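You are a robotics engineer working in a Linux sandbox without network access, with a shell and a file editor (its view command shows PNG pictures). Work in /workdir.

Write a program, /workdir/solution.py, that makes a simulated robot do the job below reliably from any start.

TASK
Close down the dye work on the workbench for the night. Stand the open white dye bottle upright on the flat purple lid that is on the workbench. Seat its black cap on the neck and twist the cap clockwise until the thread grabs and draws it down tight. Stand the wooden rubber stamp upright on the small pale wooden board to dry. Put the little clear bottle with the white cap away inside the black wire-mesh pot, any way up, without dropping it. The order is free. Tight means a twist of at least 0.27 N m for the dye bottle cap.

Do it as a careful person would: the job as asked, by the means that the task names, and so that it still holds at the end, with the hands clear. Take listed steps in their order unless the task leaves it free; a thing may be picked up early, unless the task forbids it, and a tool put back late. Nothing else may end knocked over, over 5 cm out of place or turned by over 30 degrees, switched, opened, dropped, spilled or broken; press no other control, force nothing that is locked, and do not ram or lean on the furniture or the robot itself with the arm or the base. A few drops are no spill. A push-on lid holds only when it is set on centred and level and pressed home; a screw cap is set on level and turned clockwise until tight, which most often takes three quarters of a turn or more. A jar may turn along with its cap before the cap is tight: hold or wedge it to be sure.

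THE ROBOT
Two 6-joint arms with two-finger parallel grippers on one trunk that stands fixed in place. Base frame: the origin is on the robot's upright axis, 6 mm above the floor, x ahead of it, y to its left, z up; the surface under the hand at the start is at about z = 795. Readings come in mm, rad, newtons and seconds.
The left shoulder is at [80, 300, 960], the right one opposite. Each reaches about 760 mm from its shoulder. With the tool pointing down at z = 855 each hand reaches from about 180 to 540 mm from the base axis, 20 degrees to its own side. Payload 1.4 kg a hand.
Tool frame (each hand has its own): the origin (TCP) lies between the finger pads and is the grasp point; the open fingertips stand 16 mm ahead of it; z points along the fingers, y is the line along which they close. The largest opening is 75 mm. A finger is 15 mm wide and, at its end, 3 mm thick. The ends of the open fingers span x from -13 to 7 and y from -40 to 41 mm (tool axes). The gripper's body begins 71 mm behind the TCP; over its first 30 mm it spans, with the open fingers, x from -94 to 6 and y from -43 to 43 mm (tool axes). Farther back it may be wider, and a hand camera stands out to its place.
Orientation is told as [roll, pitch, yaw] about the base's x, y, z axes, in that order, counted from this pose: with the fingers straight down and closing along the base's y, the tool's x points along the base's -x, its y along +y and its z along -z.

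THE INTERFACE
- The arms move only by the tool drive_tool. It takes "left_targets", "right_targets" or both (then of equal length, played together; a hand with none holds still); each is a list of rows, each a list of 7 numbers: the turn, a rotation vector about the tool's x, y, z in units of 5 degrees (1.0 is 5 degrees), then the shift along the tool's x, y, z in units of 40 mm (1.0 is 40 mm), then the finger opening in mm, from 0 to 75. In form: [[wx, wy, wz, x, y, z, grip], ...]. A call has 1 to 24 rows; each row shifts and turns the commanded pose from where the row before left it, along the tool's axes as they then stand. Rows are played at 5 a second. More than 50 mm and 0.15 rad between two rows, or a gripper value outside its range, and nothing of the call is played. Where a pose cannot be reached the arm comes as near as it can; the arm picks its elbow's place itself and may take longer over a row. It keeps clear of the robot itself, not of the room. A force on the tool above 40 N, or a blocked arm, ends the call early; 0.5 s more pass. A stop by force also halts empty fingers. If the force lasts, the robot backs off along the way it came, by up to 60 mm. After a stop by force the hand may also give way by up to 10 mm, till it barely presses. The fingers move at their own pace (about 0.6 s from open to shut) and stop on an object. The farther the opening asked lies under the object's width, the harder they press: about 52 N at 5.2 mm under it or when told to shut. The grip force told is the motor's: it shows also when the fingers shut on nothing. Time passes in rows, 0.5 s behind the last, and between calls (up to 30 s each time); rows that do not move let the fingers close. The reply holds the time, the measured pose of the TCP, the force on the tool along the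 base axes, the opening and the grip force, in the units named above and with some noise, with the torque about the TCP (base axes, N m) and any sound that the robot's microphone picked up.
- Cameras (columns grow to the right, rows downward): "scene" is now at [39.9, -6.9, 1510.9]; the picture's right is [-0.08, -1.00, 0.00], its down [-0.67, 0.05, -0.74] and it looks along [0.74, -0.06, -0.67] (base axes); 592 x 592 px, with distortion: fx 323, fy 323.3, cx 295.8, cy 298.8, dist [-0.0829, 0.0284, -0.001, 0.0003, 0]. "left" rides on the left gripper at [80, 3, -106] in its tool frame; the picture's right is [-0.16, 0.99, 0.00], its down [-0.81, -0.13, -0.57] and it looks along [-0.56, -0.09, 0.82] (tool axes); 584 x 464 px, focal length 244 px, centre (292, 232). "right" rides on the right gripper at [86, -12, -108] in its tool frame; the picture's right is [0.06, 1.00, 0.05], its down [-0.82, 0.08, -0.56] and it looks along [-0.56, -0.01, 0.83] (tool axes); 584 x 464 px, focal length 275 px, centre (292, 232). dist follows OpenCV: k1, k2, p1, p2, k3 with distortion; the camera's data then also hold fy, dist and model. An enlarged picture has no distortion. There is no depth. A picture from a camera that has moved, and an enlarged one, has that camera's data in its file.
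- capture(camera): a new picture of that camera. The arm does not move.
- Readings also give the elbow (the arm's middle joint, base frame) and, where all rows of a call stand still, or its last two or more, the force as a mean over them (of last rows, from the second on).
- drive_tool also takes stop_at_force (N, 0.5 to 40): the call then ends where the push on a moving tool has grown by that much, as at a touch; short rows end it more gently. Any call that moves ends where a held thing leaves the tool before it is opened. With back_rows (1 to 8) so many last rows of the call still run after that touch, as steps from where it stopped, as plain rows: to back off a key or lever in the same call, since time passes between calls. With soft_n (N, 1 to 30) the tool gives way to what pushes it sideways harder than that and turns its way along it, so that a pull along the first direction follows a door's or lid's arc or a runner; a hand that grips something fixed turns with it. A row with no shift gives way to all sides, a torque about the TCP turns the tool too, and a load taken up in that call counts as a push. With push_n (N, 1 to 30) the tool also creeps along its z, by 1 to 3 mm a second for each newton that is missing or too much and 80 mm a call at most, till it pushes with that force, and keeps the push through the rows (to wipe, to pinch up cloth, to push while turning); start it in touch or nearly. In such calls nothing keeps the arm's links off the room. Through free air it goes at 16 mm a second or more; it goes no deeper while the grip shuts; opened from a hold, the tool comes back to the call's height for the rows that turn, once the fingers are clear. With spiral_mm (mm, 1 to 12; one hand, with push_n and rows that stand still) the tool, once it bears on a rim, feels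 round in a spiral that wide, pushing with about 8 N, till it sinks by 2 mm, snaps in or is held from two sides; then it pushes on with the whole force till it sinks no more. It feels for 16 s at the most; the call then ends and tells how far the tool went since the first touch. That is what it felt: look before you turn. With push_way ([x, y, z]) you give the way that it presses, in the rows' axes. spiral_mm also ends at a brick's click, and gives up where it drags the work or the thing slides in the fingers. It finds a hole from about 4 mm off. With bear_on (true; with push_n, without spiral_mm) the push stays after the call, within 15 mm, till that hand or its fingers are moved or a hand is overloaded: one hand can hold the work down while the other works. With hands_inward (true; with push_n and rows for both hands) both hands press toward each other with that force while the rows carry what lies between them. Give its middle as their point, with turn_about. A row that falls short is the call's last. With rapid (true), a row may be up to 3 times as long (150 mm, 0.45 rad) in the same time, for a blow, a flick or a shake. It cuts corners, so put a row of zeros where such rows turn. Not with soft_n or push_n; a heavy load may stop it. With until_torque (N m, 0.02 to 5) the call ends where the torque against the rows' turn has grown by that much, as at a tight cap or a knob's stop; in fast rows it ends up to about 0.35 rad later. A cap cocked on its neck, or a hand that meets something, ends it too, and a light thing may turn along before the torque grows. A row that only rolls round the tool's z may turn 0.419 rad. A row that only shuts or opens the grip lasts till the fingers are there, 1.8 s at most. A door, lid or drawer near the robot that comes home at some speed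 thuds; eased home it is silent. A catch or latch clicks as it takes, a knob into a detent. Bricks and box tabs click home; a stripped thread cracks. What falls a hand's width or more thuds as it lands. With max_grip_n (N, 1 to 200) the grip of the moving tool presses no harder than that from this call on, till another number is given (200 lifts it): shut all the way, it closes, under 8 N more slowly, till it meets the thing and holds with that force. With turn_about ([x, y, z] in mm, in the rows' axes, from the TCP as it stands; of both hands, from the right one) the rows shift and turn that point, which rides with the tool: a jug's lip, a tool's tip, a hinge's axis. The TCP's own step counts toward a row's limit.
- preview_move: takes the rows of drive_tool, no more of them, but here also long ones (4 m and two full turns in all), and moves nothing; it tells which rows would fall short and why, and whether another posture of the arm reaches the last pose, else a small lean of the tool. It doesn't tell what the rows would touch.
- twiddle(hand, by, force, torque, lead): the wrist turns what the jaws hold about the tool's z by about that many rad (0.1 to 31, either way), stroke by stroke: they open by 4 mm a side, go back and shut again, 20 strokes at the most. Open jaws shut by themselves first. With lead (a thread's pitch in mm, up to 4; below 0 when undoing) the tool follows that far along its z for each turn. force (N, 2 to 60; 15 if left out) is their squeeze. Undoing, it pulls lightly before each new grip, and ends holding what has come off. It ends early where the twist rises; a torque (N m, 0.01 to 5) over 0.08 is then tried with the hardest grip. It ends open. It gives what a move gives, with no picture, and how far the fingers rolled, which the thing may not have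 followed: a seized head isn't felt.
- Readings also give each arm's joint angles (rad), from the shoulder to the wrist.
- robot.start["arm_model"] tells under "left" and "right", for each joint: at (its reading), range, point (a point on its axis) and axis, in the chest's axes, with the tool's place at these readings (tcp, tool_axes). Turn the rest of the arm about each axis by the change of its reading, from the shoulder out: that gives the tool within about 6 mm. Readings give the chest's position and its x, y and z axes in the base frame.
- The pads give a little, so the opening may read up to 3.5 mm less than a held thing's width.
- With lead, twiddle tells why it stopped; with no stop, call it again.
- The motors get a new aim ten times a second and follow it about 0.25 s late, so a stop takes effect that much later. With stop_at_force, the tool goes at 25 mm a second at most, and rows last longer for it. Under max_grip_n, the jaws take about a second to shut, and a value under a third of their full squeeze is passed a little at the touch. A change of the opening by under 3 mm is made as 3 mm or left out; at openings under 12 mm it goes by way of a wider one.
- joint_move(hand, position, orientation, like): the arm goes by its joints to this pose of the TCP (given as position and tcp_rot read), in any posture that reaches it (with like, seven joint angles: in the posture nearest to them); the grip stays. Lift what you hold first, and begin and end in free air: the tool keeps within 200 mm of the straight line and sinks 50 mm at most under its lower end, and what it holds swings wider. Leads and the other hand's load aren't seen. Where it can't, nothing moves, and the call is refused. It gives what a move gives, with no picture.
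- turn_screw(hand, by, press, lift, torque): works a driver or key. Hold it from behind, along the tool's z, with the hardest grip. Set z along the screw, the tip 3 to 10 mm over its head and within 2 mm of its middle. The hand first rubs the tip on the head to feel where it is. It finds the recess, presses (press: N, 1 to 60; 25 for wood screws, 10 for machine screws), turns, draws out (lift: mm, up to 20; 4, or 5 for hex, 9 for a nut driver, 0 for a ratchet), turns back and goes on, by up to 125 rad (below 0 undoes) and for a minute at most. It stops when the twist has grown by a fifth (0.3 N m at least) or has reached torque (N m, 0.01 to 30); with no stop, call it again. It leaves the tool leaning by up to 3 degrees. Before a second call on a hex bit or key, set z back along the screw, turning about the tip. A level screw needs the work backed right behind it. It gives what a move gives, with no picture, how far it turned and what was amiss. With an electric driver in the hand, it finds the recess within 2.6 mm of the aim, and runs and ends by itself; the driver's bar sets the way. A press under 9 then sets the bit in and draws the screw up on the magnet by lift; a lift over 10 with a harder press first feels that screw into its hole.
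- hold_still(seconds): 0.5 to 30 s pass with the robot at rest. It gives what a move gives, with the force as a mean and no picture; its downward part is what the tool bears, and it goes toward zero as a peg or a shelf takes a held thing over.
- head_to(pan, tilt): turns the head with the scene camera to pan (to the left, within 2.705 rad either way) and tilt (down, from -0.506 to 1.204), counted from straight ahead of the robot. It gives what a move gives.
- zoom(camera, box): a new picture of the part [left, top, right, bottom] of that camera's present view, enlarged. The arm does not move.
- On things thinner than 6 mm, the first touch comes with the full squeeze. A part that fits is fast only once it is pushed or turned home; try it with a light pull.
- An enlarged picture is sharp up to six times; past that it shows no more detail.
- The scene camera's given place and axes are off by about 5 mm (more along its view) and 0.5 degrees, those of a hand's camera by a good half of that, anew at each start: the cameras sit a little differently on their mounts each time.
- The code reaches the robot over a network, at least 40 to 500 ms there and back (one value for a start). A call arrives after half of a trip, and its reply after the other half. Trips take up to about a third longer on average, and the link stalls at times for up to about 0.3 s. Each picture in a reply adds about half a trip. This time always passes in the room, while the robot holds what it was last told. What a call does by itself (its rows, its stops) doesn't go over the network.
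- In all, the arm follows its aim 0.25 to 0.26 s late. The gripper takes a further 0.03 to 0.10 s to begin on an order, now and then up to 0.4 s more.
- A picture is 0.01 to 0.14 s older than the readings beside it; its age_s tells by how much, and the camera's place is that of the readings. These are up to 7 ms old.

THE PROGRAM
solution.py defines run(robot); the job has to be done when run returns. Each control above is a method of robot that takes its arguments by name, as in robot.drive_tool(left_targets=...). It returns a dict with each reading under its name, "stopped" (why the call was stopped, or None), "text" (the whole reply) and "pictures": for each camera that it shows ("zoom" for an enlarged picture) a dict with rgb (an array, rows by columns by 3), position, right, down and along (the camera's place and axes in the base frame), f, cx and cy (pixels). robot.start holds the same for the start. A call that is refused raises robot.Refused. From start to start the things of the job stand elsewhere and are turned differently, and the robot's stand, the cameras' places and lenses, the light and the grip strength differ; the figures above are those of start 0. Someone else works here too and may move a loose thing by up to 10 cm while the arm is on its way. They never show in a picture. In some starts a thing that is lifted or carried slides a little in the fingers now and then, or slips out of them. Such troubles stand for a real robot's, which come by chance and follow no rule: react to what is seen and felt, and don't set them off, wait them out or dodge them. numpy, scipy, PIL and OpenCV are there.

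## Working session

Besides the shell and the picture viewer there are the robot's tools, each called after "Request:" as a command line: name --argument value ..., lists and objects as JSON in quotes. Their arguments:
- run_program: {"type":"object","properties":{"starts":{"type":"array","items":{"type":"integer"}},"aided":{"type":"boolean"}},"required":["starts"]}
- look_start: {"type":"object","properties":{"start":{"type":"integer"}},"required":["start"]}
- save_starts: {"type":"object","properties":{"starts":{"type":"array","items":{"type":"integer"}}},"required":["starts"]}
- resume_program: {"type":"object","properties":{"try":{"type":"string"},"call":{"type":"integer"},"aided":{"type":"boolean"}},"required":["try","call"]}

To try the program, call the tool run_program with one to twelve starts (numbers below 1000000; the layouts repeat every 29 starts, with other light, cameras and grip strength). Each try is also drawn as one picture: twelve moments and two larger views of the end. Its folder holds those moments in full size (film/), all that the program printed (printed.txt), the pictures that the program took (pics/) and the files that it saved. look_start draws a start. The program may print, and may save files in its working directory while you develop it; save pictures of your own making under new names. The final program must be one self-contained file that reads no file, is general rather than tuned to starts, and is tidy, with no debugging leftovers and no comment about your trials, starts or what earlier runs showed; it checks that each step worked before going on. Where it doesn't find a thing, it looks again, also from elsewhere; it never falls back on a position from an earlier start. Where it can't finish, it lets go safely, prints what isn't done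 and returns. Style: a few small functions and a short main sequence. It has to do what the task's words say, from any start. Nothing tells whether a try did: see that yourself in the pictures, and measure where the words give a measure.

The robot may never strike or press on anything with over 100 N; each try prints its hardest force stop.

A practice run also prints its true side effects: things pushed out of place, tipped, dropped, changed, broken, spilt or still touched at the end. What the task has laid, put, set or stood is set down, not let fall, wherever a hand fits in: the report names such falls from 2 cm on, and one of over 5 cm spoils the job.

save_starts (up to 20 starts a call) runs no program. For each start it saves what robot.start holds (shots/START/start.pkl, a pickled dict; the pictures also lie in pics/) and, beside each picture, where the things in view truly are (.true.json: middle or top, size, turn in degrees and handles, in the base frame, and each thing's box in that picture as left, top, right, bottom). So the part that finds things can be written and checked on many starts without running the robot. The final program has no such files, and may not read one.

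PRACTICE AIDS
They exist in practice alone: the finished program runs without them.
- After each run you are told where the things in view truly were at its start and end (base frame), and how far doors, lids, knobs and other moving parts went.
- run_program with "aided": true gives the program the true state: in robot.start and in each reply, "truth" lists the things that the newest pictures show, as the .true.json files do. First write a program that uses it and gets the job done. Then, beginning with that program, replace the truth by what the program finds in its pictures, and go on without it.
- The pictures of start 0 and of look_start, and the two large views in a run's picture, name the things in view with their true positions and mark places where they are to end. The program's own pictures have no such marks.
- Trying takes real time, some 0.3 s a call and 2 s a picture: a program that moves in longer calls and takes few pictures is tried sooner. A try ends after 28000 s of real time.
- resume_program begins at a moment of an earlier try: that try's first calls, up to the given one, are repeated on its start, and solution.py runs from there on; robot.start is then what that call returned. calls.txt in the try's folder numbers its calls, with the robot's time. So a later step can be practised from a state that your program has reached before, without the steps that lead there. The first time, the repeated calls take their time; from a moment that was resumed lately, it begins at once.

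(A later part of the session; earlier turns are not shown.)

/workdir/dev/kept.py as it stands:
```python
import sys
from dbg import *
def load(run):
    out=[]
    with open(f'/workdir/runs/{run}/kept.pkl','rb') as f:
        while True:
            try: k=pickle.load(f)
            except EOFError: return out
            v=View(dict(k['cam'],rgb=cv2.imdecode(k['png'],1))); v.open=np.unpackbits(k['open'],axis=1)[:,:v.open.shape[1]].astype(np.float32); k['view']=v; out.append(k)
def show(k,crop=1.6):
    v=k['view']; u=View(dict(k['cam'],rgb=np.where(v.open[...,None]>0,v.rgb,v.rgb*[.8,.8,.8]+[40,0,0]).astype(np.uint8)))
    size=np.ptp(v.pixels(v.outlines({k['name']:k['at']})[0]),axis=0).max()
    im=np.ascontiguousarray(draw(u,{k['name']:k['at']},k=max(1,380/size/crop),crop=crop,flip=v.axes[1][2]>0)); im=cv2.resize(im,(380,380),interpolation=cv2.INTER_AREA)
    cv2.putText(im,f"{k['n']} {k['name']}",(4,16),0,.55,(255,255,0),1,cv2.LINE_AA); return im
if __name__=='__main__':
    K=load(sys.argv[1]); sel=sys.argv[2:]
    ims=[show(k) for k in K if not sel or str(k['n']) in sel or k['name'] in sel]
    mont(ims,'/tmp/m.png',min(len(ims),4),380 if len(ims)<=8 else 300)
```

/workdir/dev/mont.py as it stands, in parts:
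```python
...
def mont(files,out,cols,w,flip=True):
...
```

Request:
run_program --starts '[167,170,160,146,148,159,164,158]'

```text
start 167: the program ran to its end; ended at 513 s after 297 calls; force stops 0; side effects: none; picture: runs/033_start167/film.png
truly, at the start (base frame, mm): small bottle middle [549.0, -290.0, 881.0], turned -131.0 degrees; pen pot middle [82.0, -777.0, 856.0], turned 119.0 degrees; roller box lid middle [363.0, -529.0, 817.0], turned 57.0 degrees; rubber stamp middle [385.0, -352.0, 846.0], turned -148.0 degrees; test board middle [484.0, -392.0, 811.0], turned -171.0 degrees; bottle cap middle [549.0, -290.0, 952.0], turned -131.0 degrees; 19 mm leather strap middle [456.0, -573.0, 808.0], its own corners [[346.0, -643.0, 808.0], [127.0, -865.0, 808.0], [809.0, -310.0, 808.0], [537.0, -488.0, 808.0]], 100% lying open; 19 mm leather strap middle [487.0, -587.0, 808.0], its own corners [[356.0, -673.0, 808.0], [157.0, -879.0, 808.0], [840.0, -324.0, 808.0], [828.0, -309.0, 808.0]], 100% lying open; roller box middle [656.0, 527.0, 823.0], turned -52.0 degrees; roller box flap middle [647.0, 550.0, 837.0], turned to -0.0 degrees (shut 0.0, open 115.0); 19 mm leather strap middle [518.0, -601.0, 808.0], its own corners [[366.0, -703.0, 808.0], [187.0, -892.0, 808.0], [869.0, -336.0, 808.0], [857.0, -322.0, 808.0]], 100% lying open; 19 mm leather strap middle [638.0, 601.0, 708.0], its own corners [[538.0, 727.0, 495.0], [523.0, 715.0, 495.0], [731.0, 481.0, 492.0], [746.0, 494.0, 492.0]], 45% lying open
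truly, at the end (base frame, mm): small bottle middle [81.0, -782.0, 885.0], turned 142.0 degrees; pen pot middle [82.0, -777.0, 856.0], turned 119.0 degrees; dye bottle middle [360.0, -542.0, 897.0], turned 73.0 degrees; roller box lid middle [363.0, -529.0, 817.0], turned 57.0 degrees; rubber stamp middle [487.0, -405.0, 855.0], turned -102.0 degrees; test board middle [484.0, -392.0, 811.0], turned -171.0 degrees
truly, parts that move: roller box flap turns from 0 (shut) to 115 (open) degrees: -0 at the start, -0 to -0 on the way, -0 at the end; dye roller turns from 0 (shut) to 360 (open) degrees: -0 at the start, -0 to -0 on the way, -0 at the end; desk fan vanes turns from 0 (shut) to 180 (open) degrees: 0 at the start, 0 to 0 on the way, 0 at the end; peg jaw turns from 0 (shut) to 27 (open) degrees: -0 at the start, -0 to -0 on the way, -0 at the end; desk fan speed dial turns from 0 (shut) to 120 (open) degrees: 0 at the start, 0 to 0 on the way, 0 at the end

start 170: the program ran to its end; ended at 745 s after 463 calls; force stops 0; side effects: none; picture: runs/033_start170/film.png
truly, at the start (base frame, mm): small bottle middle [650.0, 118.0, 869.0], turned -101.0 degrees; pen pot middle [577.0, -500.0, 844.0], turned 8.0 degrees; dye bottle middle [559.0, -360.0, 866.0], turned -1.0 degrees; roller box lid middle [572.0, -128.0, 805.0], turned 170.0 degrees; rubber stamp middle [647.0, 216.0, 834.0], turned 33.0 degrees; test board middle [641.0, 47.0, 799.0], turned 88.0 degrees; dye bottle cap middle [626.0, -268.0, 802.0], turned 15.0 degrees; bottle cap middle [650.0, 118.0, 940.0], turned -101.0 degrees
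truly, at the end (base frame, mm): small bottle middle [585.0, -506.0, 873.0], turned -157.0 degrees; pen pot middle [577.0, -500.0, 844.0], turned 8.0 degrees; dye bottle middle [576.0, -130.0, 886.0], turned 22.0 degrees; roller box lid middle [572.0, -128.0, 805.0], turned 170.0 degrees; rubber stamp middle [646.0, 46.0, 843.0], turned 0.0 degrees; test board middle [641.0, 47.0, 799.0], turned 88.0 degrees; dye bottle cap middle [576.0, -130.0, 952.0], turned 114.0 degrees
truly, parts that move: peg jaw turns from 0 (shut) to 27 (open) degrees: -0 at the start, -0 to -0 on the way, -0 at the end; peg jaw turns from 0 (shut) to 27 (open) degrees: -0 at the start, -0 to -0 on the way, -0 at the end; roller box flap turns from 0 (shut) to 115 (open) degrees: -0 at the start, -0 to -0 on the way, -0 at the end; peg jaw turns from 0 (shut) to 27 (open) degrees: -0 at the start, -0 to -0 on the way, -0 at the end; dye roller turns from 0 (shut) to 360 (open) degrees: -0 at the start, -0 to -0 on the way, -0 at the end; desk fan vanes turns from 0 (shut) to 180 (open) degrees: 0 at the start, 0 to 0 on the way, 0 at the end
Setback: the clear is not where it should be

start 160: the program ran to its end; ended at 602 s after 334 calls; force stops 0; side effects: none; picture: runs/033_start160/film.png
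truly, at the start (base frame, mm): small bottle middle [651.0, 419.0, 878.0], turned -64.0 degrees; pen pot middle [716.0, -208.0, 852.0], turned 11.0 degrees; dye bottle middle [612.0, -171.0, 874.0], turned 39.0 degrees; roller box lid middle [586.0, 111.0, 813.0], turned -122.0 degrees; rubber stamp middle [676.0, 323.0, 842.0], turned -173.0 degrees; test board middle [700.0, 229.0, 808.0], turned 3.0 degrees; bottle cap middle [651.0, 419.0, 949.0], turned -64.0 degrees; dye bottle cap middle [692.0, -36.0, 811.0], turned 16.0 degrees
truly, at the end (base frame, mm): small bottle middle [713.0, -206.0, 882.0], turned -126.0 degrees; pen pot middle [716.0, -208.0, 852.0], turned 11.0 degrees; dye bottle middle [581.0, 119.0, 894.0], turned 76.0 degrees; roller box lid middle [586.0, 111.0, 813.0], turned -122.0 degrees; rubber stamp middle [701.0, 232.0, 851.0], turned 118.0 degrees; test board middle [700.0, 229.0, 808.0], turned 3.0 degrees; dye bottle cap middle [581.0, 119.0, 961.0], turned 172.0 degrees
truly, parts that move: roller box flap turns from 0 (shut) to 115 (open) degrees: -0 at the start, -0 to -0 on the way, -0 at the end; dye roller turns from 0 (shut) to 360 (open) degrees: -0 at the start, -0 to -0 on the way, -0 at the end; peg jaw turns from 0 (shut) to 27 (open) degrees: -0 at the start, -0 to -0 on the way, -0 at the end; peg jaw turns from 0 (shut) to 27 (open) degrees: -0 at the start, -0 to -0 on the way, -0 at the end; peg jaw turns from 0 (shut) to 27 (open) degrees: -0 at the start, -0 to -0 on the way, -0 at the end; desk fan vanes turns from 0 (shut) to 180 (open) degrees: 0 at the start, 0 to 0 on the way, 0 at the end

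start 146: the program ran to its end; ended at 579 s after 319 calls; force stops 0; side effects: none; picture: runs/033_start146/film.png
truly, at the start (base frame, mm): small bottle middle [552.0, 332.0, 878.0], turned 88.0 degrees; pen pot middle [591.0, -300.0, 852.0], turned 0.0 degrees; dye bottle middle [627.0, -190.0, 874.0], turned -171.0 degrees; roller box lid middle [665.0, -1.0, 813.0], turned 172.0 degrees; rubber stamp middle [561.0, 234.0, 842.0], turned -2.0 degrees; test board middle [685.0, 313.0, 808.0], turned -17.0 degrees; bottle cap middle [552.0, 332.0, 949.0], turned 88.0 degrees; dye bottle cap middle [697.0, -119.0, 811.0], turned 9.0 degrees
truly, at the end (base frame, mm): small bottle middle [595.0, -301.0, 882.0], turned 20.0 degrees; pen pot middle [591.0, -300.0, 852.0], turned 0.0 degrees; dye bottle middle [666.0, 1.0, 894.0], turned -129.0 degrees; roller box lid middle [665.0, -1.0, 813.0], turned 172.0 degrees; rubber stamp middle [691.0, 308.0, 851.0], turned 23.0 degrees; test board middle [685.0, 313.0, 808.0], turned -17.0 degrees; bottle cap middle [595.0, -301.0, 953.0], turned 20.0 degrees; dye bottle cap middle [666.0, 1.0, 961.0], turned 137.0 degrees
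truly, parts that move: roller box flap turns from 0 (shut) to 115 (open) degrees: -0 at the start, -0 to -0 on the way, -0 at the end; dye roller turns from 0 (shut) to 360 (open) degrees: -0 at the start, -0 to -0 on the way, -0 at the end; peg jaw turns from 0 (shut) to 27 (open) degrees: -0 at the start, -0 to -0 on the way, -0 at the end

start 148: the program ran to its end; ended at 542 s after 324 calls; force stops 0; side effects: none; picture: runs/033_start148/film.png
truly, at the start (base frame, mm): small bottle middle [707.0, 345.0, 881.0], turned 160.0 degrees; pen pot middle [579.0, -345.0, 856.0], turned 29.0 degrees; dye bottle middle [713.0, -289.0, 878.0], turned 131.0 degrees; roller box lid middle [685.0, -34.0, 817.0], turned 0.0 degrees; rubber stamp middle [613.0, 290.0, 846.0], turned 158.0 degrees; test board middle [683.0, 90.0, 811.0], turned 61.0 degrees; dye bottle cap middle [668.0, -177.0, 814.0], turned 30.0 degrees; bottle cap middle [707.0, 345.0, 952.0], turned 160.0 degrees
truly, at the end (base frame, mm): small bottle middle [584.0, -348.0, 885.0], turned 87.0 degrees; pen pot middle [579.0, -345.0, 856.0], turned 29.0 degrees; dye bottle middle [685.0, -37.0, 898.0], turned 165.0 degrees; roller box lid middle [685.0, -34.0, 817.0], turned 0.0 degrees; rubber stamp middle [685.0, 88.0, 855.0], turned 145.0 degrees; test board middle [683.0, 90.0, 811.0], turned 61.0 degrees; bottle cap middle [584.0, -348.0, 956.0], turned 87.0 degrees
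truly, parts that move: peg jaw turns from 0 (shut) to 27 (open) degrees: -0 at the start, -0 to -0 on the way, -0 at the end; peg jaw turns from 0 (shut) to 27 (open) degrees: -0 at the start, -0 to -0 on the way, -0 at the end; roller box flap turns from 0 (shut) to 115 (open) degrees: -0 at the start, -0 to -0 on the way, -0 at the end; dye roller turns from 0 (shut) to 360 (open) degrees: -0 at the start, -0 to -0 on the way, -0 at the end; peg jaw turns from 0 (shut) to 27 (open) degrees: -0 at the start, -0 to -0 on the way, -0 at the end; peg jaw turns from 0 (shut) to 27 (open) degrees: -0 at the start, -0 to -0 on the way, -0 at the end; buckle prong turns from 0 (shut) to 170 (open) degrees: -0 at the start, -0 to -0 on the way, -0 at the end

start 159: the program ran to its end; ended at 514 s after 297 calls; force stops 0; side effects: none; picture: runs/033_start159/film.png
truly, at the start (base frame, mm): small bottle middle [626.0, -239.0, 875.0], turned 44.0 degrees; pen pot middle [341.0, -718.0, 849.0], turned -128.0 degrees; dye bottle middle [470.0, -597.0, 871.0], turned -160.0 degrees; roller box lid middle [490.0, -451.0, 810.0], turned 42.0 degrees; rubber stamp middle [739.0, -163.0, 839.0], turned -97.0 degrees; test board middle [670.0, -329.0, 805.0], turned -63.0 degrees; bottle cap middle [626.0, -239.0, 946.0], turned 44.0 degrees; 19 mm leather strap middle [624.0, -506.0, 801.0], its own corners [[527.0, -595.0, 801.0], [351.0, -852.0, 801.0], [925.0, -185.0, 801.0], [689.0, -408.0, 801.0]], 100% lying open; 19 mm leather strap middle [657.0, -515.0, 801.0], its own corners [[543.0, -622.0, 801.0], [383.0, -860.0, 801.0], [958.0, -193.0, 801.0], [943.0, -181.0, 801.0]], 100% lying open; 19 mm leather strap middle [689.0, -523.0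, 801.0], its own corners [[558.0, -650.0, 801.0], [416.0, -867.0, 801.0], [989.0, -200.0, 801.0], [974.0, -188.0, 801.0]], 100% lying open; dye roller middle [645.0, 597.0, 821.0], turned to -0.0 degrees (shut 0.0, open 360.0); roller box middle [627.0, 612.0, 816.0], turned -42.0 degrees; roller box flap middle [614.0, 633.0, 831.0], turned to -0.0 degrees (shut 0.0, open 115.0); dye roller middle [729.0, -595.0, 821.0], turned to -0.0 degrees (shut 0.0, open 360.0)
truly, at the end (base frame, mm): small bottle middle [340.0, -723.0, 879.0], turned -19.0 degrees; pen pot middle [341.0, -718.0, 849.0], turned -128.0 degrees; dye bottle middle [488.0, -452.0, 891.0], turned -149.0 degrees; roller box lid middle [490.0, -451.0, 810.0], turned 42.0 degrees; rubber stamp middle [673.0, -333.0, 848.0], turned -22.0 degrees; test board middle [670.0, -329.0, 805.0], turned -63.0 degrees; dye bottle cap middle [488.0, -452.0, 958.0], turned 118.0 degrees
truly, parts that move: dye roller turns from 0 (shut) to 360 (open) degrees: -0 at the start, -0 to -0 on the way, -0 at the end; roller box flap turns from 0 (shut) to 115 (open) degrees: -0 at the start, -0 to -0 on the way, -0 at the end; dye roller turns from 0 (shut) to 360 (open) degrees: -0 at the start, -0 to -0 on the way, -0 at the end; dye roller turns from 0 (shut) to 360 (open) degrees: -0 at the start, -0 to -0 on the way, -0 at the end; peg jaw turns from 0 (shut) to 27 (open) degrees: -0 at the start, -0 to -0 on the way, -0 at the end; peg jaw turns from 0 (shut) to 27 (open) degrees: -0 at the start, -0 to -0 on the way, -0 at the end; desk fan vanes turns from 0 (shut) to 180 (open) degrees: 0 at the start, 0 to 0 on the way, 0 at the end

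start 164: the program ran to its end; ended at 571 s after 297 calls; force stops 0; side effects: none; picture: runs/033_start164/film.png
truly, at the start (base frame, mm): small bottle middle [689.0, -306.0, 880.0], turned -79.0 degrees; pen pot middle [101.0, -702.0, 855.0], turned 108.0 degrees; dye bottle middle [247.0, -723.0, 877.0], turned -110.0 degrees; roller box lid middle [410.0, -567.0, 816.0], turned -63.0 degrees; rubber stamp middle [604.0, -352.0, 845.0], turned -95.0 degrees; test board middle [556.0, -504.0, 810.0], turned -42.0 degrees; bottle cap middle [689.0, -306.0, 951.0], turned -79.0 degrees; 19 mm leather strap middle [507.0, -622.0, 807.0], its own corners [[397.0, -693.0, 807.0], [181.0, -917.0, 807.0], [857.0, -355.0, 807.0], [587.0, -536.0, 807.0]], 100% lying open; roller box middle [695.0, 480.0, 822.0], turned -51.0 degrees; roller box flap middle [686.0, 504.0, 836.0], turned to -0.0 degrees (shut 0.0, open 115.0); 19 mm leather strap middle [538.0, -636.0, 807.0], its own corners [[408.0, -723.0, 807.0], [211.0, -931.0, 807.0], [888.0, -368.0, 807.0], [876.0, -354.0, 807.0]], 100% lying open; dye bottle cap middle [265.0, -644.0, 813.0], turned -68.0 degrees; 19 mm leather strap middle [569.0, -650.0, 807.0], its own corners [[419.0, -753.0, 807.0], [242.0, -944.0, 807.0], [918.0, -380.0, 807.0], [905.0, -366.0, 807.0]], 100% lying open; 19 mm leather strap middle [676.0, 554.0, 707.0], its own corners [[579.0, 684.0, 494.0], [565.0, 671.0, 494.0], [769.0, 434.0, 491.0], [783.0, 446.0, 492.0]], 45% lying open; sanding block middle [705.0, 619.0, 834.0], turned -45.0 degrees
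truly, at the end (base frame, mm): small bottle middle [103.0, -704.0, 884.0], turned -165.0 degrees; pen pot middle [101.0, -702.0, 855.0], turned 108.0 degrees; dye bottle middle [407.0, -571.0, 897.0], turned -67.0 degrees; roller box lid middle [410.0, -567.0, 816.0], turned -63.0 degrees; rubber stamp middle [557.0, -502.0, 854.0], turned -130.0 degrees; test board middle [556.0, -504.0, 810.0], turned -42.0 degrees
truly, parts that move: roller box flap turns from 0 (shut) to 115 (open) degrees: -0 at the start, -0 to -0 on the way, -0 at the end; dye roller turns from 0 (shut) to 360 (open) degrees: -0 at the start, -0 to -0 on the way, -0 at the end; peg jaw turns from 0 (shut) to 27 (open) degrees: -0 at the start, -0 to -0 on the way, -0 at the end; peg jaw turns from 0 (shut) to 27 (open) degrees: -0 at the start, -0 to -0 on the way, -0 at the end; peg jaw turns from 0 (shut) to 27 (open) degrees: -0 at the start, -0 to -0 on the way, -0 at the end; peg jaw turns from 0 (shut) to 27 (open) degrees: -0 at the start, -0 to -0 on the way, -0 at the end

start 158: the program ran to its end; ended at 465 s after 284 calls; force stops 0; side effects: none; picture: runs/033_start158/film.png
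truly, at the start (base frame, mm): small bottle middle [690.0, -204.0, 875.0], turned -134.0 degrees; pen pot middle [244.0, -738.0, 850.0], turned -175.0 degrees; roller box lid middle [511.0, -364.0, 811.0], turned -35.0 degrees; rubber stamp middle [599.0, -167.0, 840.0], turned 144.0 degrees; test board middle [664.0, -318.0, 805.0], turned 29.0 degrees; bottle cap middle [690.0, -204.0, 946.0], turned -134.0 degrees; 19 mm leather strap middle [616.0, -509.0, 802.0], its own corners [[518.0, -595.0, 802.0], [336.0, -848.0, 802.0], [925.0, -195.0, 802.0], [684.0, -412.0, 802.0]], 100% lying open; 19 mm leather strap middle [649.0, -518.0, 802.0], its own corners [[533.0, -623.0, 802.0], [368.0, -856.0, 802.0], [957.0, -203.0, 802.0], [943.0, -191.0, 802.0]], 100% lying open; 19 mm leather strap middle [682.0, -527.0, 802.0], its own corners [[548.0, -651.0, 802.0], [400.0, -865.0, 802.0], [989.0, -211.0, 802.0], [974.0, -199.0, 802.0]], 100% lying open; dye roller middle [663.0, 594.0, 822.0], turned to -0.0 degrees (shut 0.0, open 360.0); roller box middle [645.0, 609.0, 817.0], turned -43.0 degrees; roller box flap middle [633.0, 631.0, 831.0], turned to -0.0 degrees (shut 0.0, open 115.0)
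truly, at the end (base frame, mm): small bottle middle [244.0, -742.0, 879.0], turned 150.0 degrees; pen pot middle [244.0, -738.0, 850.0], turned -175.0 degrees; dye bottle middle [511.0, -364.0, 892.0], turned 122.0 degrees; roller box lid middle [511.0, -364.0, 811.0], turned -35.0 degrees; rubber stamp middle [662.0, -316.0, 849.0], turned 117.0 degrees; test board middle [664.0, -318.0, 805.0], turned 29.0 degrees; dye bottle cap middle [511.0, -364.0, 958.0], turned 115.0 degrees
truly, parts that move: dye roller turns from 0 (shut) to 360 (open) degrees: -0 at the start, -0 to -0 on the way, -0 at the end; roller box flap turns from 0 (shut) to 115 (open) degrees: -0 at the start, -0 to -0 on the way, -0 at the end; peg jaw turns from 0 (shut) to 27 (open) degrees: -0 at the start, -0 to -0 on the way, -0 at the end; peg jaw turns from 0 (shut) to 27 (open) degrees: -0 at the start, -0 to -0 on the way, -0 at the end; peg jaw turns from 0 (shut) to 27 (open) degrees: -0 at the start, -0 to -0 on the way, -0 at the end; desk fan vanes turns from 0 (shut) to 180 (open) degrees: 0 at the start, 0 to 0 on the way, 0 at the end; desk fan speed dial turns from 0 (shut) to 120 (open) degrees: 0 at the start, 0 to 0 on the way, 0 at the end
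```

```bash
cd /workdir/dev; cat > rep <<'E'
#!/bin/sh
for r in ../runs/$1_*; do r=$(basename $r); echo "== $r"; ./lg $r "OFFSET|SETBACK|TORQUE|displ|lowered" 200 | sed -E 's/OFFSET //; s/ true .*//; s/TORQUE \[\S+ \S+ (\S+)\] \[\S+ \S+ (\S+)\] \[\S+ \S+ (\S+)\]/T(\1 \2 \3)/; s/displ //; s/lowered/low/' | tr '\n' ';'; echo; done
E
chmod +x rep; ./rep 033; ./lg 033_start170 "PLAN|sight|displ|SETB" | tail -16; ./lg 033_start167 "PLAN|sight|cal|displ|SETB|survey"
```

```text
== 033_start146
board 0.33 0.36 [-0.6 -0.1 0. ];low 6.68;low 1.42;0.73 0.64 [2.4 1.4 18.6];0.67 0.65 [-0.2 2.5 4.6];0.81 0.7 [0.3 0.8 -9.1];T(0.88 -0.75 -0.01);lid 0.92 0.72 [-0.3 0. 0. ];low 2.5;low 1.69;clear 1.0 0.45 [1. 0.3 0. ];pot 1.0 0.76 [0.3 0.4 0. ];low 4.47;
== 033_start148
board 0.86 0.63 [0.3 0.1 0. ];low 0.65;low -1.58;0.86 0.69 [-2.7 -6.4 15.3];0.83 0.7 [-1.6 2.2 5.4];0.83 0.69 [-0.3 -0. -9. ];T(1.01 -0.78 -0.04);lid 0.79 0.74 [-0.3 0. 0. ];low 2.8;low 1.73;clear 1.0 0.52 [1.8 1.4 0. ];pot 1.0 0.73 [-0.2 0.3 0. ];low -2.18;
== 033_start158
board 0.69 0.59 [-0.1 0.2 0. ];low 3.72;low -0.16;0.76 0.64 [-4.8 0.7 17.5];0.69 0.63 [0.5 0.9 5.3];0.79 0.66 [-0.3 -0.5 -8.9];T(0.91 -0.87 0);lid 0.85 0.72 [-0. -0.3 0. ];low 0.57;clear 0.0 0.25 [21.5 -11.3 0. ];pot 0.39 0.32 [-0.6 2.1 0. ];low 1.24;
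== 033_start159
board 0.9 0.73 [-0.1 -0.1 0. ];low -0.86;low -1.6;0.76 0.65 [-0.6 -0. 17.5];0.77 0.68 [-1. 2.5 6. ];0.78 0.65 [0.1 0.4 -9.1];T(0.78 -0.66 0.03);lid 0.92 0.69 [0. -0.2 0. ];low 1.76;clear 0.47 0.26 [0.9 -3. 0. ];pot 0.6 0.73 [-0.1 -0.3 0. ];low 1.43;
== 033_start160
board 0.89 0.77 [0.3 0.4 0. ];low 5.58;low -1.19;0.89 0.74 [-1.8 -1.8 12.7];0.9 0.71 [-0.4 0.6 6.7];0.91 0.65 [0. 0.5 -9.1];T(0.68 -0.55 0);lid 0.79 0.8 [0.1 0.1 0. ];low 7.97;low -1.26;clear 1.0 0.44 [7.6 -0.7 0. ];pot 1.0 0.68 [-0. 0. 0.];low -2.69;
== 033_start164
board 0.86 0.62 [0. -0. 0.];low 1.45;low -4.75;0.75 0.62 [-1.4 4.7 17.3];0.77 0.64 [-2.1 1. 6. ];0.83 0.63 [-0.5 -0.2 -8.9];T(0.64 -0.7 -0.02);lid 0.8 0.73 [0. 0.9 0. ];low 3.43;clear 0.0 0.16 [-35.9 -4.2 0. ];pot 0.0 0.01 [-3.1 -0.1 0. ];low -0.22;
== 033_start167
board 0.83 0.72 [0.1 -0.1 0. ];low 2.74;low 3.56;0.78 0.63 [1.9 -3.2 20.1];0.77 0.6 [-0.1 -1.7 7.3];0.78 0.42 [3.2 -2.2 -7.9];T(0.74 -0.63 0.03);lid 0.69 0.77 [0.2 -0.2 0. ];low -4.23;clear 0.47 0.27 [-22.8 13.1 0. ];pot 0.44 0.3 [3.4 36.8 0. ];low -1.93;
== 033_start170
low 0.26;board 0.88 0.77 [-1.2 0.2 -0. ];low 4.44;board 0.89 0.74 [-1.9 0.2 -0. ];low 2.67;low -1.25;0.78 0.66 [-0.7 -6.1 21.4];0.75 0.69 [0. -0.5 7.2];0.7 0.65 [6.6 -0.3 0.8];0.73 0.69 [1.7 0.8 3.4];0.67 0.59 [-4.1 -0.3 -8.3];T(0.9 -0.75 0.01);lid 0.83 0.77 [0.2 0.1 0. ];low -2.19;clear 1.0 0.25 [-13.5 6.4 0. ];SETBACK the clear is not where it should be;clear 1.0 0.29 [6.9 -7.9 0. ];pot 1.0 0.75 [0.3 0.1 0. ];low 3.48;board 0.89 0.83 [0.8 -0. 0. ];low 0.13;
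PLAN clear pot 0.45 right [648.2 115.4 939.3] [35.2 71. ] [575. -501.2 943.3] [-21.4 71. ]
sight pot 0.75 [3.9 -11.8 -3. ] shift [-0.7 8. -20.6]
sight clear 0.58 [-10. 19.1 7.2] shift [9.3 -11.1 -27.8]
sight clear 0.6 [-0.1 1.3 -0.1] shift [9.3 -12.4 -27.8]
displ clear 1.0 0.25 [-13.5 6.4 0. ]
SETBACK the clear is not where it should be
PLAN clear pot 0.81 right [648.4 124.9 939.3] [35.8 74. ] [574.9 -501.2 943.3] [-21.4 74. ]
sight pot 0.77 [-0.1 -18.9 4. ] shift [-1.6 7. -20.4]
sight clear 0.56 [-12.3 18.9 7.9] shift [10.7 -11.9 -28.3]
sight clear 0.57 [0.7 0.5 0.1] shift [10. -12.4 -28.4]
displ clear 1.0 0.29 [6.9 -7.9 0. ]
displ pot 1.0 0.75 [0.3 0.1 0. ]
PLAN stamp board 0.06 left [625.9 58. 865.3] [-17.2 53. ] [640.2 45.3 865.3] [-23.7 53. ]
sight stamp 0.62 [6.8 3. -1.8] shift [-10.1 -2.5 0.5]
sight stamp 0.69 [2. -1.3 -1. ] shift [-12.1 -1.2 1.5]
displ board 0.89 0.83 [0.8 -0. 0. ]
survey False lid[355.8 -531.1 0. ] board[476.7 -394.6 0. ] pot[75. -780.2 0. ] stamp[378. -353.7 0. ] dye[242.6 -665.9 0. ] clear[540.2 -291.1 0. ] cap[168.5 -563.3 0. ]
cal left 0.62 [2.1 3.7 -3.9] [-2.7 -1.3 -21.9]
cal right 0.46 [-0.6 -4.2 -5.5] [-11.1 -10.5 1. ]
PLAN stamp board 0.7 right [378. -353.7 861.6] [-27.6 50. ] [476.7 -394.6 870.6] [17.2 50. ]
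sight stamp 0.63 [-1. -17.8 -0.9] shift [-10.1 7.3 1.8]
sight stamp 0.7 [-0.9 4.8 -2.8] shift [-9.2 2.5 4.7]
displ board 0.83 0.72 [0.1 -0.1 0. ]
survey False lid[355.8 -531.1 0. ] board[476.6 -394.6 0. ] pot[75. -780.2 0. ] stamp[479. -407. 9.] dye[242.6 -665.9 0. ] clear[540.3 -291.1 0. ] cap[168.5 -563.3 0. ]
PLAN dye None 0.19 right [242.6 -665.9 884.6] [-63.5 53. ] [332. -341.1 884.6] [-32.6 53. ]
sight dye 0.7 [9. 13.9 1.4] shift [-18.2 -11.5 3.3]
sight dye 0.73 [-0.2 -0.2 0.1] shift [-18. -11.3 3.2]
survey False lid[355.8 -531.1 0. ] board[476.6 -394.6 0. ] pot[75. -780.2 0. ] stamp[479.1 -407. 9. ] dye[345.3 -326. 0. ] clear[540.2 -291.1 0. ] cap[168.5 -563.3 0. ]
PLAN cap 1.06 [169. -559.3 818.1] [-97.6 41. ]
sight cap 0.81 [-11.6 -4.8 9.7] shift [-6.4 -6.5 -6.5]
sight cap 0.76 [4.3 2.2 -4.6] shift [-10.7 -8.7 -1.9]
sight dye 0.75 [-7.2 -2.3 -0.5] shift [-3.5 -6.4 -1.4]
sight dye 0.64 [-11.8 -1.3 15.3] shift [9.1 -0. -37.3]
sight dye 0.59 [-2. 8.9 -0. ] shift [11.1 -8.9 -37.2]
sight cap 0.78 [-0.9 -1.6 -0.2] shift [-2.7 -4.4 -0.6]
sight cap 0.78 [-1.6 -3. -0.4] shift [-1.1 -1.5 -0.2]
sight cap 0.79 [0.3 -0.8 -0.5] shift [-1.4 -0.6 0.3]
sight cap 0.8 [-1.3 -0.8 -0.5] shift [-0.1 0.2 0.8]
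sight cap 0.76 [-1. -0.7 -0.4] shift [0.9 0.9 1.2]
survey True lid[355.8 -531.1 0. ] board[476.7 -394.6 0. ] pot[75. -780.2 0. ] stamp[479.1 -407. 9. ] dye[346.3 -326.4 0. ] clear[540.2 -291.2 0. ]
PLAN dye lid 0.17 right [346.3 -326.4 884.6] [12.7 53. ] [355.8 -531.1 904.6] [-38. 53.]
sight dye 0.67 [5.6 6.2 1.8] shift [-4.7 -5.4 -0.6]
sight dye 0.63 [-0.8 -2.7 -2.2] shift [-3.9 -2.6 1.6]
displ lid 0.69 0.77 [0.2 -0.2 0. ]
survey True lid[355.9 -531.2 0. ] board[476.7 -394.7 0. ] pot[75. -780.2 0. ] stamp[479.1 -407. 9. ] dye[353.9 -545.2 20. ] clear[540.3 -291.2 0. ]
PLAN clear pot 0.01 right [540.3 -291.2 944.6] [1.1 53. ] [75. -780.2 948.6] [-88.2 53. ]
sight pot 0.75 [21.8 9.6 1.1] shift [-25.6 -12.2 0.5]
sight clear 0.54 [-16.5 -13.8 -5.6] shift [-9.2 1.6 6.1]
sight clear 0.51 [-0.9 -0.6 -0. ] shift [-8.3 2.1 6.2]
displ clear 0.47 0.27 [-22.8 13.1 0. ]
displ pot 0.44 0.3 [3.4 36.8 0. ]
survey True lid[355.9 -531.1 0. ] board[476.6 -394.6 0. ] pot[75. -780.1 0. ] stamp[479.2 -407. 9. ] dye[353.8 -545.1 20. ] clear[74.6 -785.7 4. ]
```

View /workdir/runs/033_start167/film.png

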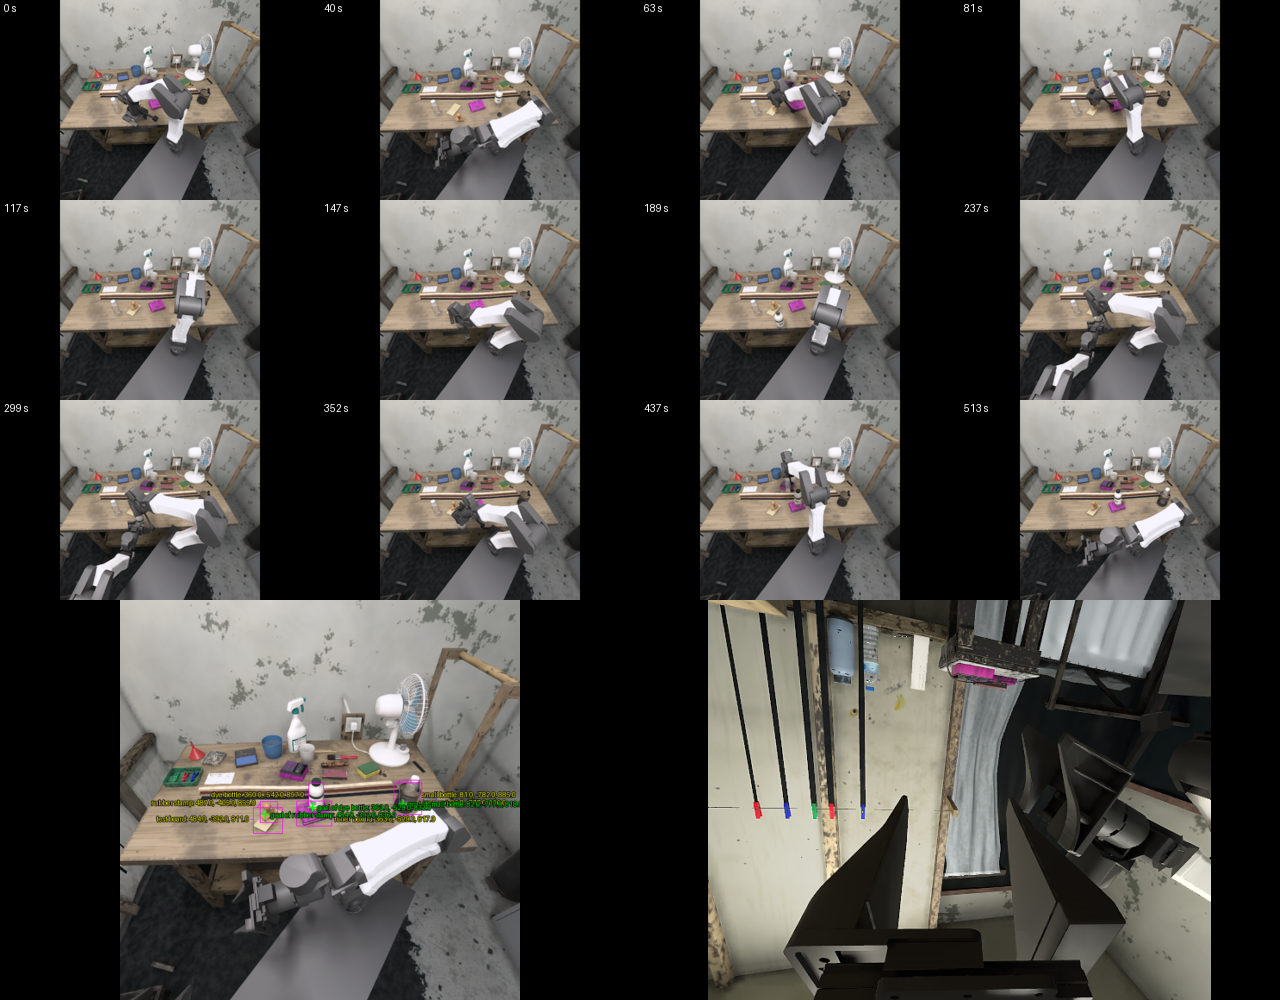

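```bash
cd /workdir/dev; ./lg 033_start170 "PLAN|sight|displ|SETB|survey|travel|lowered" 200 | sed 's/survey \S* lid\[[^]]*\]/S/; s/pot\[[^]]*\] //'
cat > t28.py <<'E'
from kept import *
A=[k for k in load('033_start170') if k['name']=='clear' and k['view'].eye[2]>1400]
B=[k for k in load('033_start167') if k['name']=='neck']
C=[k for k in load('033_start170') if k['name']=='neck'][-3:]
mont([show(k,1.6) for k in A+B+C],'/tmp/m.png',4,380)
E
python3 t28.py
```

```text
S board[640.3 45.2 0. ] stamp[646.7 213.9 0. ] dye[558. -362.4 0. ] clear[648. 115.3 0. ] cap[625.1 -270.4 0. ]
travel left 1.8 [321. 97. 1034.]
travel left 1.8 [234. 93. 965.]
travel right 2.4 [375. -201. 1034.]
travel right 2.6 [234. -93. 965.]
PLAN stamp None 1.14 left [646.7 213.9 856.3] [-38.4 53. ] [541.8 -19.2 856.3] [-69.5 53. ]
travel left 4.37 [232. 94. 969.] [359. 277. 969.] [590. 259. 910.]
sight stamp 0.6 [4. -4.4 4.3] shift [-6.6 5.1 -1.4]
sight stamp 0.65 [-0. 1.5 -0.8] shift [-6.6 3.6 -0.6]
travel left 15.81 [588. 183. 890.] [532. 53. 899.] [542. -19. 891.]
lowered 0.26
travel left 2.99 [234. 93. 965.]
S board[640.3 45.2 0. ] stamp[546.2 -21.8 0. ] dye[558. -362.4 0. ] clear[648.2 115.4 0. ] cap[625.1 -270.4 0. ]
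PLAN stamp board 2.98 right [546.2 -21.8 856.3] [47.8 56. ] [640.3 45.2 865.3] [54.7 56. ]
travel right 2.66 [496. -77. 907.]
sight stamp 0.71 [-2.9 1.9 6.9] shift [-1. -10.3 -18.9]
sight stamp 0.72 [-2. 3.9 0.2] shift [1. -14.2 -19.1]
travel right 8.74 [640. 45. 900.]
displ board 0.88 0.77 [-1.2 0.2 -0. ]
lowered 4.44
travel right 3.57 [234. -93. 965.]
S board[640.3 45.2 0. ] stamp[624.3 54.7 9. ] dye[558. -362.4 0. ] clear[648.2 115.4 0. ] cap[625.1 -270.4 0. ]
PLAN stamp board 4.12 right [624.3 54.7 865.3] [56.2 56. ] [640.3 45.2 865.3] [54.7 56. ]
travel right 3.52 [583. -7. 916.]
sight stamp 0.71 [2.1 -3.6 -0. ] shift [-1.2 -10.6 -19.1]
sight stamp 0.73 [-2.6 4.9 1.2] shift [1.4 -15.5 -20.3]
travel right 2.85 [640. 45. 900.]
displ board 0.89 0.74 [-1.9 0.2 -0. ]
lowered 2.67
travel right 3.49 [234. -93. 965.]
S board[640.2 45.3 0. ] stamp[625.8 57.9 9. ] dye[558. -362.4 0. ] clear[648.4 115.4 0. ] cap[625.1 -270.4 0. ]
PLAN dye None 0.02 right [558. -362.4 879.3] [-7.2 56. ] [514.1 -247.7 879.3] [6.6 56. ]
travel right 3.92 [484. -353. 930.]
sight dye 0.69 [1.1 -16.6 2.5] shift [0.3 1.1 -22.8]
sight dye 0.72 [0.3 -0.8 -0.3] shift [0. 1.9 -22.5]
travel right 9.83 [514. -248. 914.]
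lowered -1.25
travel right 2.92 [234. -93. 965.]
S board[640.2 45.3 0. ] stamp[626. 58.1 9. ] dye[517.6 -253.6 0. ] clear[648.3 115.4 0. ] cap[624.8 -270.7 0. ]
PLAN cap 35.58 [622.6 -274.1 812.8] [57. 50.]
travel right 9.38 [323. -193. 1021.] [475. -248. 1048.] [570. -381. 982.] [585. -332. 871.]
sight cap 0.84 [8.2 -0.4 -17.2] shift [-8.2 2.3 -5.3]
sight cap 0.82 [-1.2 1.4 4. ] shift [-7. 0.9 -9.2]
travel right 37.4 [595. -293. 973.] [563. -289. 999.] [520. -269. 993.] [515. -257. 981.]
sight dye 0.7 [-1.9 -1. 3.5] shift [-5.1 1.9 -12.7]
travel left 3.02 [460. -184. 902.]
sight dye 0.76 [0.2 5.6 4.6] shift [-6.8 -1.9 -5.2]
travel left 11.22 [456. -190. 897.] [479. -207. 897.] [479. -207. 832.]
sight dye 0.56 [-1.7 0.8 1.9] shift [-5.1 -2.7 -7.1]
sight cap 0.88 [7.3 3.3 -0.3] shift [-11.6 -6.9 -11.4]
sight cap 0.9 [4.5 3.1 -0.6] shift [-16.1 -10. -10.9]
sight cap 0.91 [1.5 1.2 -0.5] shift [-17.6 -11.2 -10.3]
sight cap 0.88 [-0.3 0.9 -1. ] shift [-17.4 -12.1 -9.3]
travel left 4.53 [449. -157. 965.] [234. 93. 965.] [234. 93. 965.]
travel right 3.62 [360. -302. 993.] [234. -93. 993.] [234. -93. 965.]
S board[640.2 45.3 0. ] stamp[626.1 58.1 9. ] dye[526.4 -245.6 0. ] clear[648.2 115.4 0. ]
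PLAN dye lid 0.01 right [526.4 -245.6 879.3] [6.6 56. ] [571.3 -129.7 899.3] [18.4 56. ]
travel right 3.08 [452. -254. 930.]
sight dye 0.58 [-20.4 -9. 14.1] shift [3. -3.1 -23.4]
sight dye 0.62 [-0.2 0.6 0.2] shift [3.2 -3.8 -23.6]
travel right 11.47 [571. -130. 934.]
displ lid 0.83 0.77 [0.2 0.1 0. ]
lowered -2.19
travel right 2.66 [234. -93. 965.]
S board[640.2 45.3 0. ] stamp[626.1 58.1 9. ] dye[575.5 -132.5 20. ] clear[648.2 115.4 0. ]
PLAN clear pot 0.45 right [648.2 115.4 939.3] [35.2 71. ] [575. -501.2 943.3] [-21.4 71. ]
travel right 5.2 [511. -476. 1001.]
sight pot 0.75 [3.9 -11.8 -3. ] shift [-0.7 8. -20.6]
travel right 5.81 [509. -465. 1047.] [469. -11. 1047.] [579. 66. 969.]
sight clear 0.58 [-10. 19.1 7.2] shift [9.3 -11.1 -27.8]
sight clear 0.6 [-0.1 1.3 -0.1] shift [9.3 -12.4 -27.8]
travel right 91.23 [580. 128. 1065.] [621. -365. 1046.] [575. -501. 1068.]
displ clear 1.0 0.25 [-13.5 6.4 0. ]
SETBACK the clear is not where it should be
travel right 92.69 [633. -345. 1050.] [564. 130. 1057.] [648. 115. 974.]
travel right 3.4 [234. -93. 965.]
S board[640.2 45.3 0. ] stamp[626. 58.1 9. ] dye[575.5 -132.5 20. ] clear[648.4 124.9 0. ]
travel left 2.0 [329. 109. 1034.]
travel left 1.8 [234. 93. 965.]
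travel right 2.0 [368. -181. 1034.]
travel right 2.2 [234. -93. 965.]
PLAN clear pot 0.81 right [648.4 124.9 939.3] [35.8 74. ] [574.9 -501.2 943.3] [-21.4 74. ]
travel right 5.2 [511. -476. 1001.]
sight pot 0.77 [-0.1 -18.9 4. ] shift [-1.6 7. -20.4]
travel right 5.62 [509. -453. 1036.] [465. -7. 1036.] [578. 74. 964.]
sight clear 0.56 [-12.3 18.9 7.9] shift [10.7 -11.9 -28.3]
sight clear 0.57 [0.7 0.5 0.1] shift [10. -12.4 -28.4]
travel right 94.35 [535. 137. 1055.] [649. -412. 1058.] [575. -501. 1068.]
displ clear 1.0 0.29 [6.9 -7.9 0. ]
displ pot 1.0 0.75 [0.3 0.1 0. ]
lowered 3.48
travel right 4.82 [234. -93. 965.]
S board[640.2 45.3 0. ] stamp[625.9 58. 9. ] dye[575.5 -132.5 20. ] clear[582.9 -507.3 4. ]
PLAN stamp board 0.06 left [625.9 58. 865.3] [-17.2 53. ] [640.2 45.3 865.3] [-23.7 53. ]
travel left 3.21 [557. 79. 919.]
sight stamp 0.62 [6.8 3. -1.8] shift [-10.1 -2.5 0.5]
sight stamp 0.69 [2. -1.3 -1. ] shift [-12.1 -1.2 1.5]
travel left 2.47 [640. 45. 900.]
displ board 0.89 0.83 [0.8 -0. 0. ]
lowered 0.13
travel left 3.28 [234. 93. 965.]
S board[640.2 45.2 0. ] stamp[645. 43.7 9. ] dye[575.4 -132.5 20. ] clear[583. -507.4 4. ]
```

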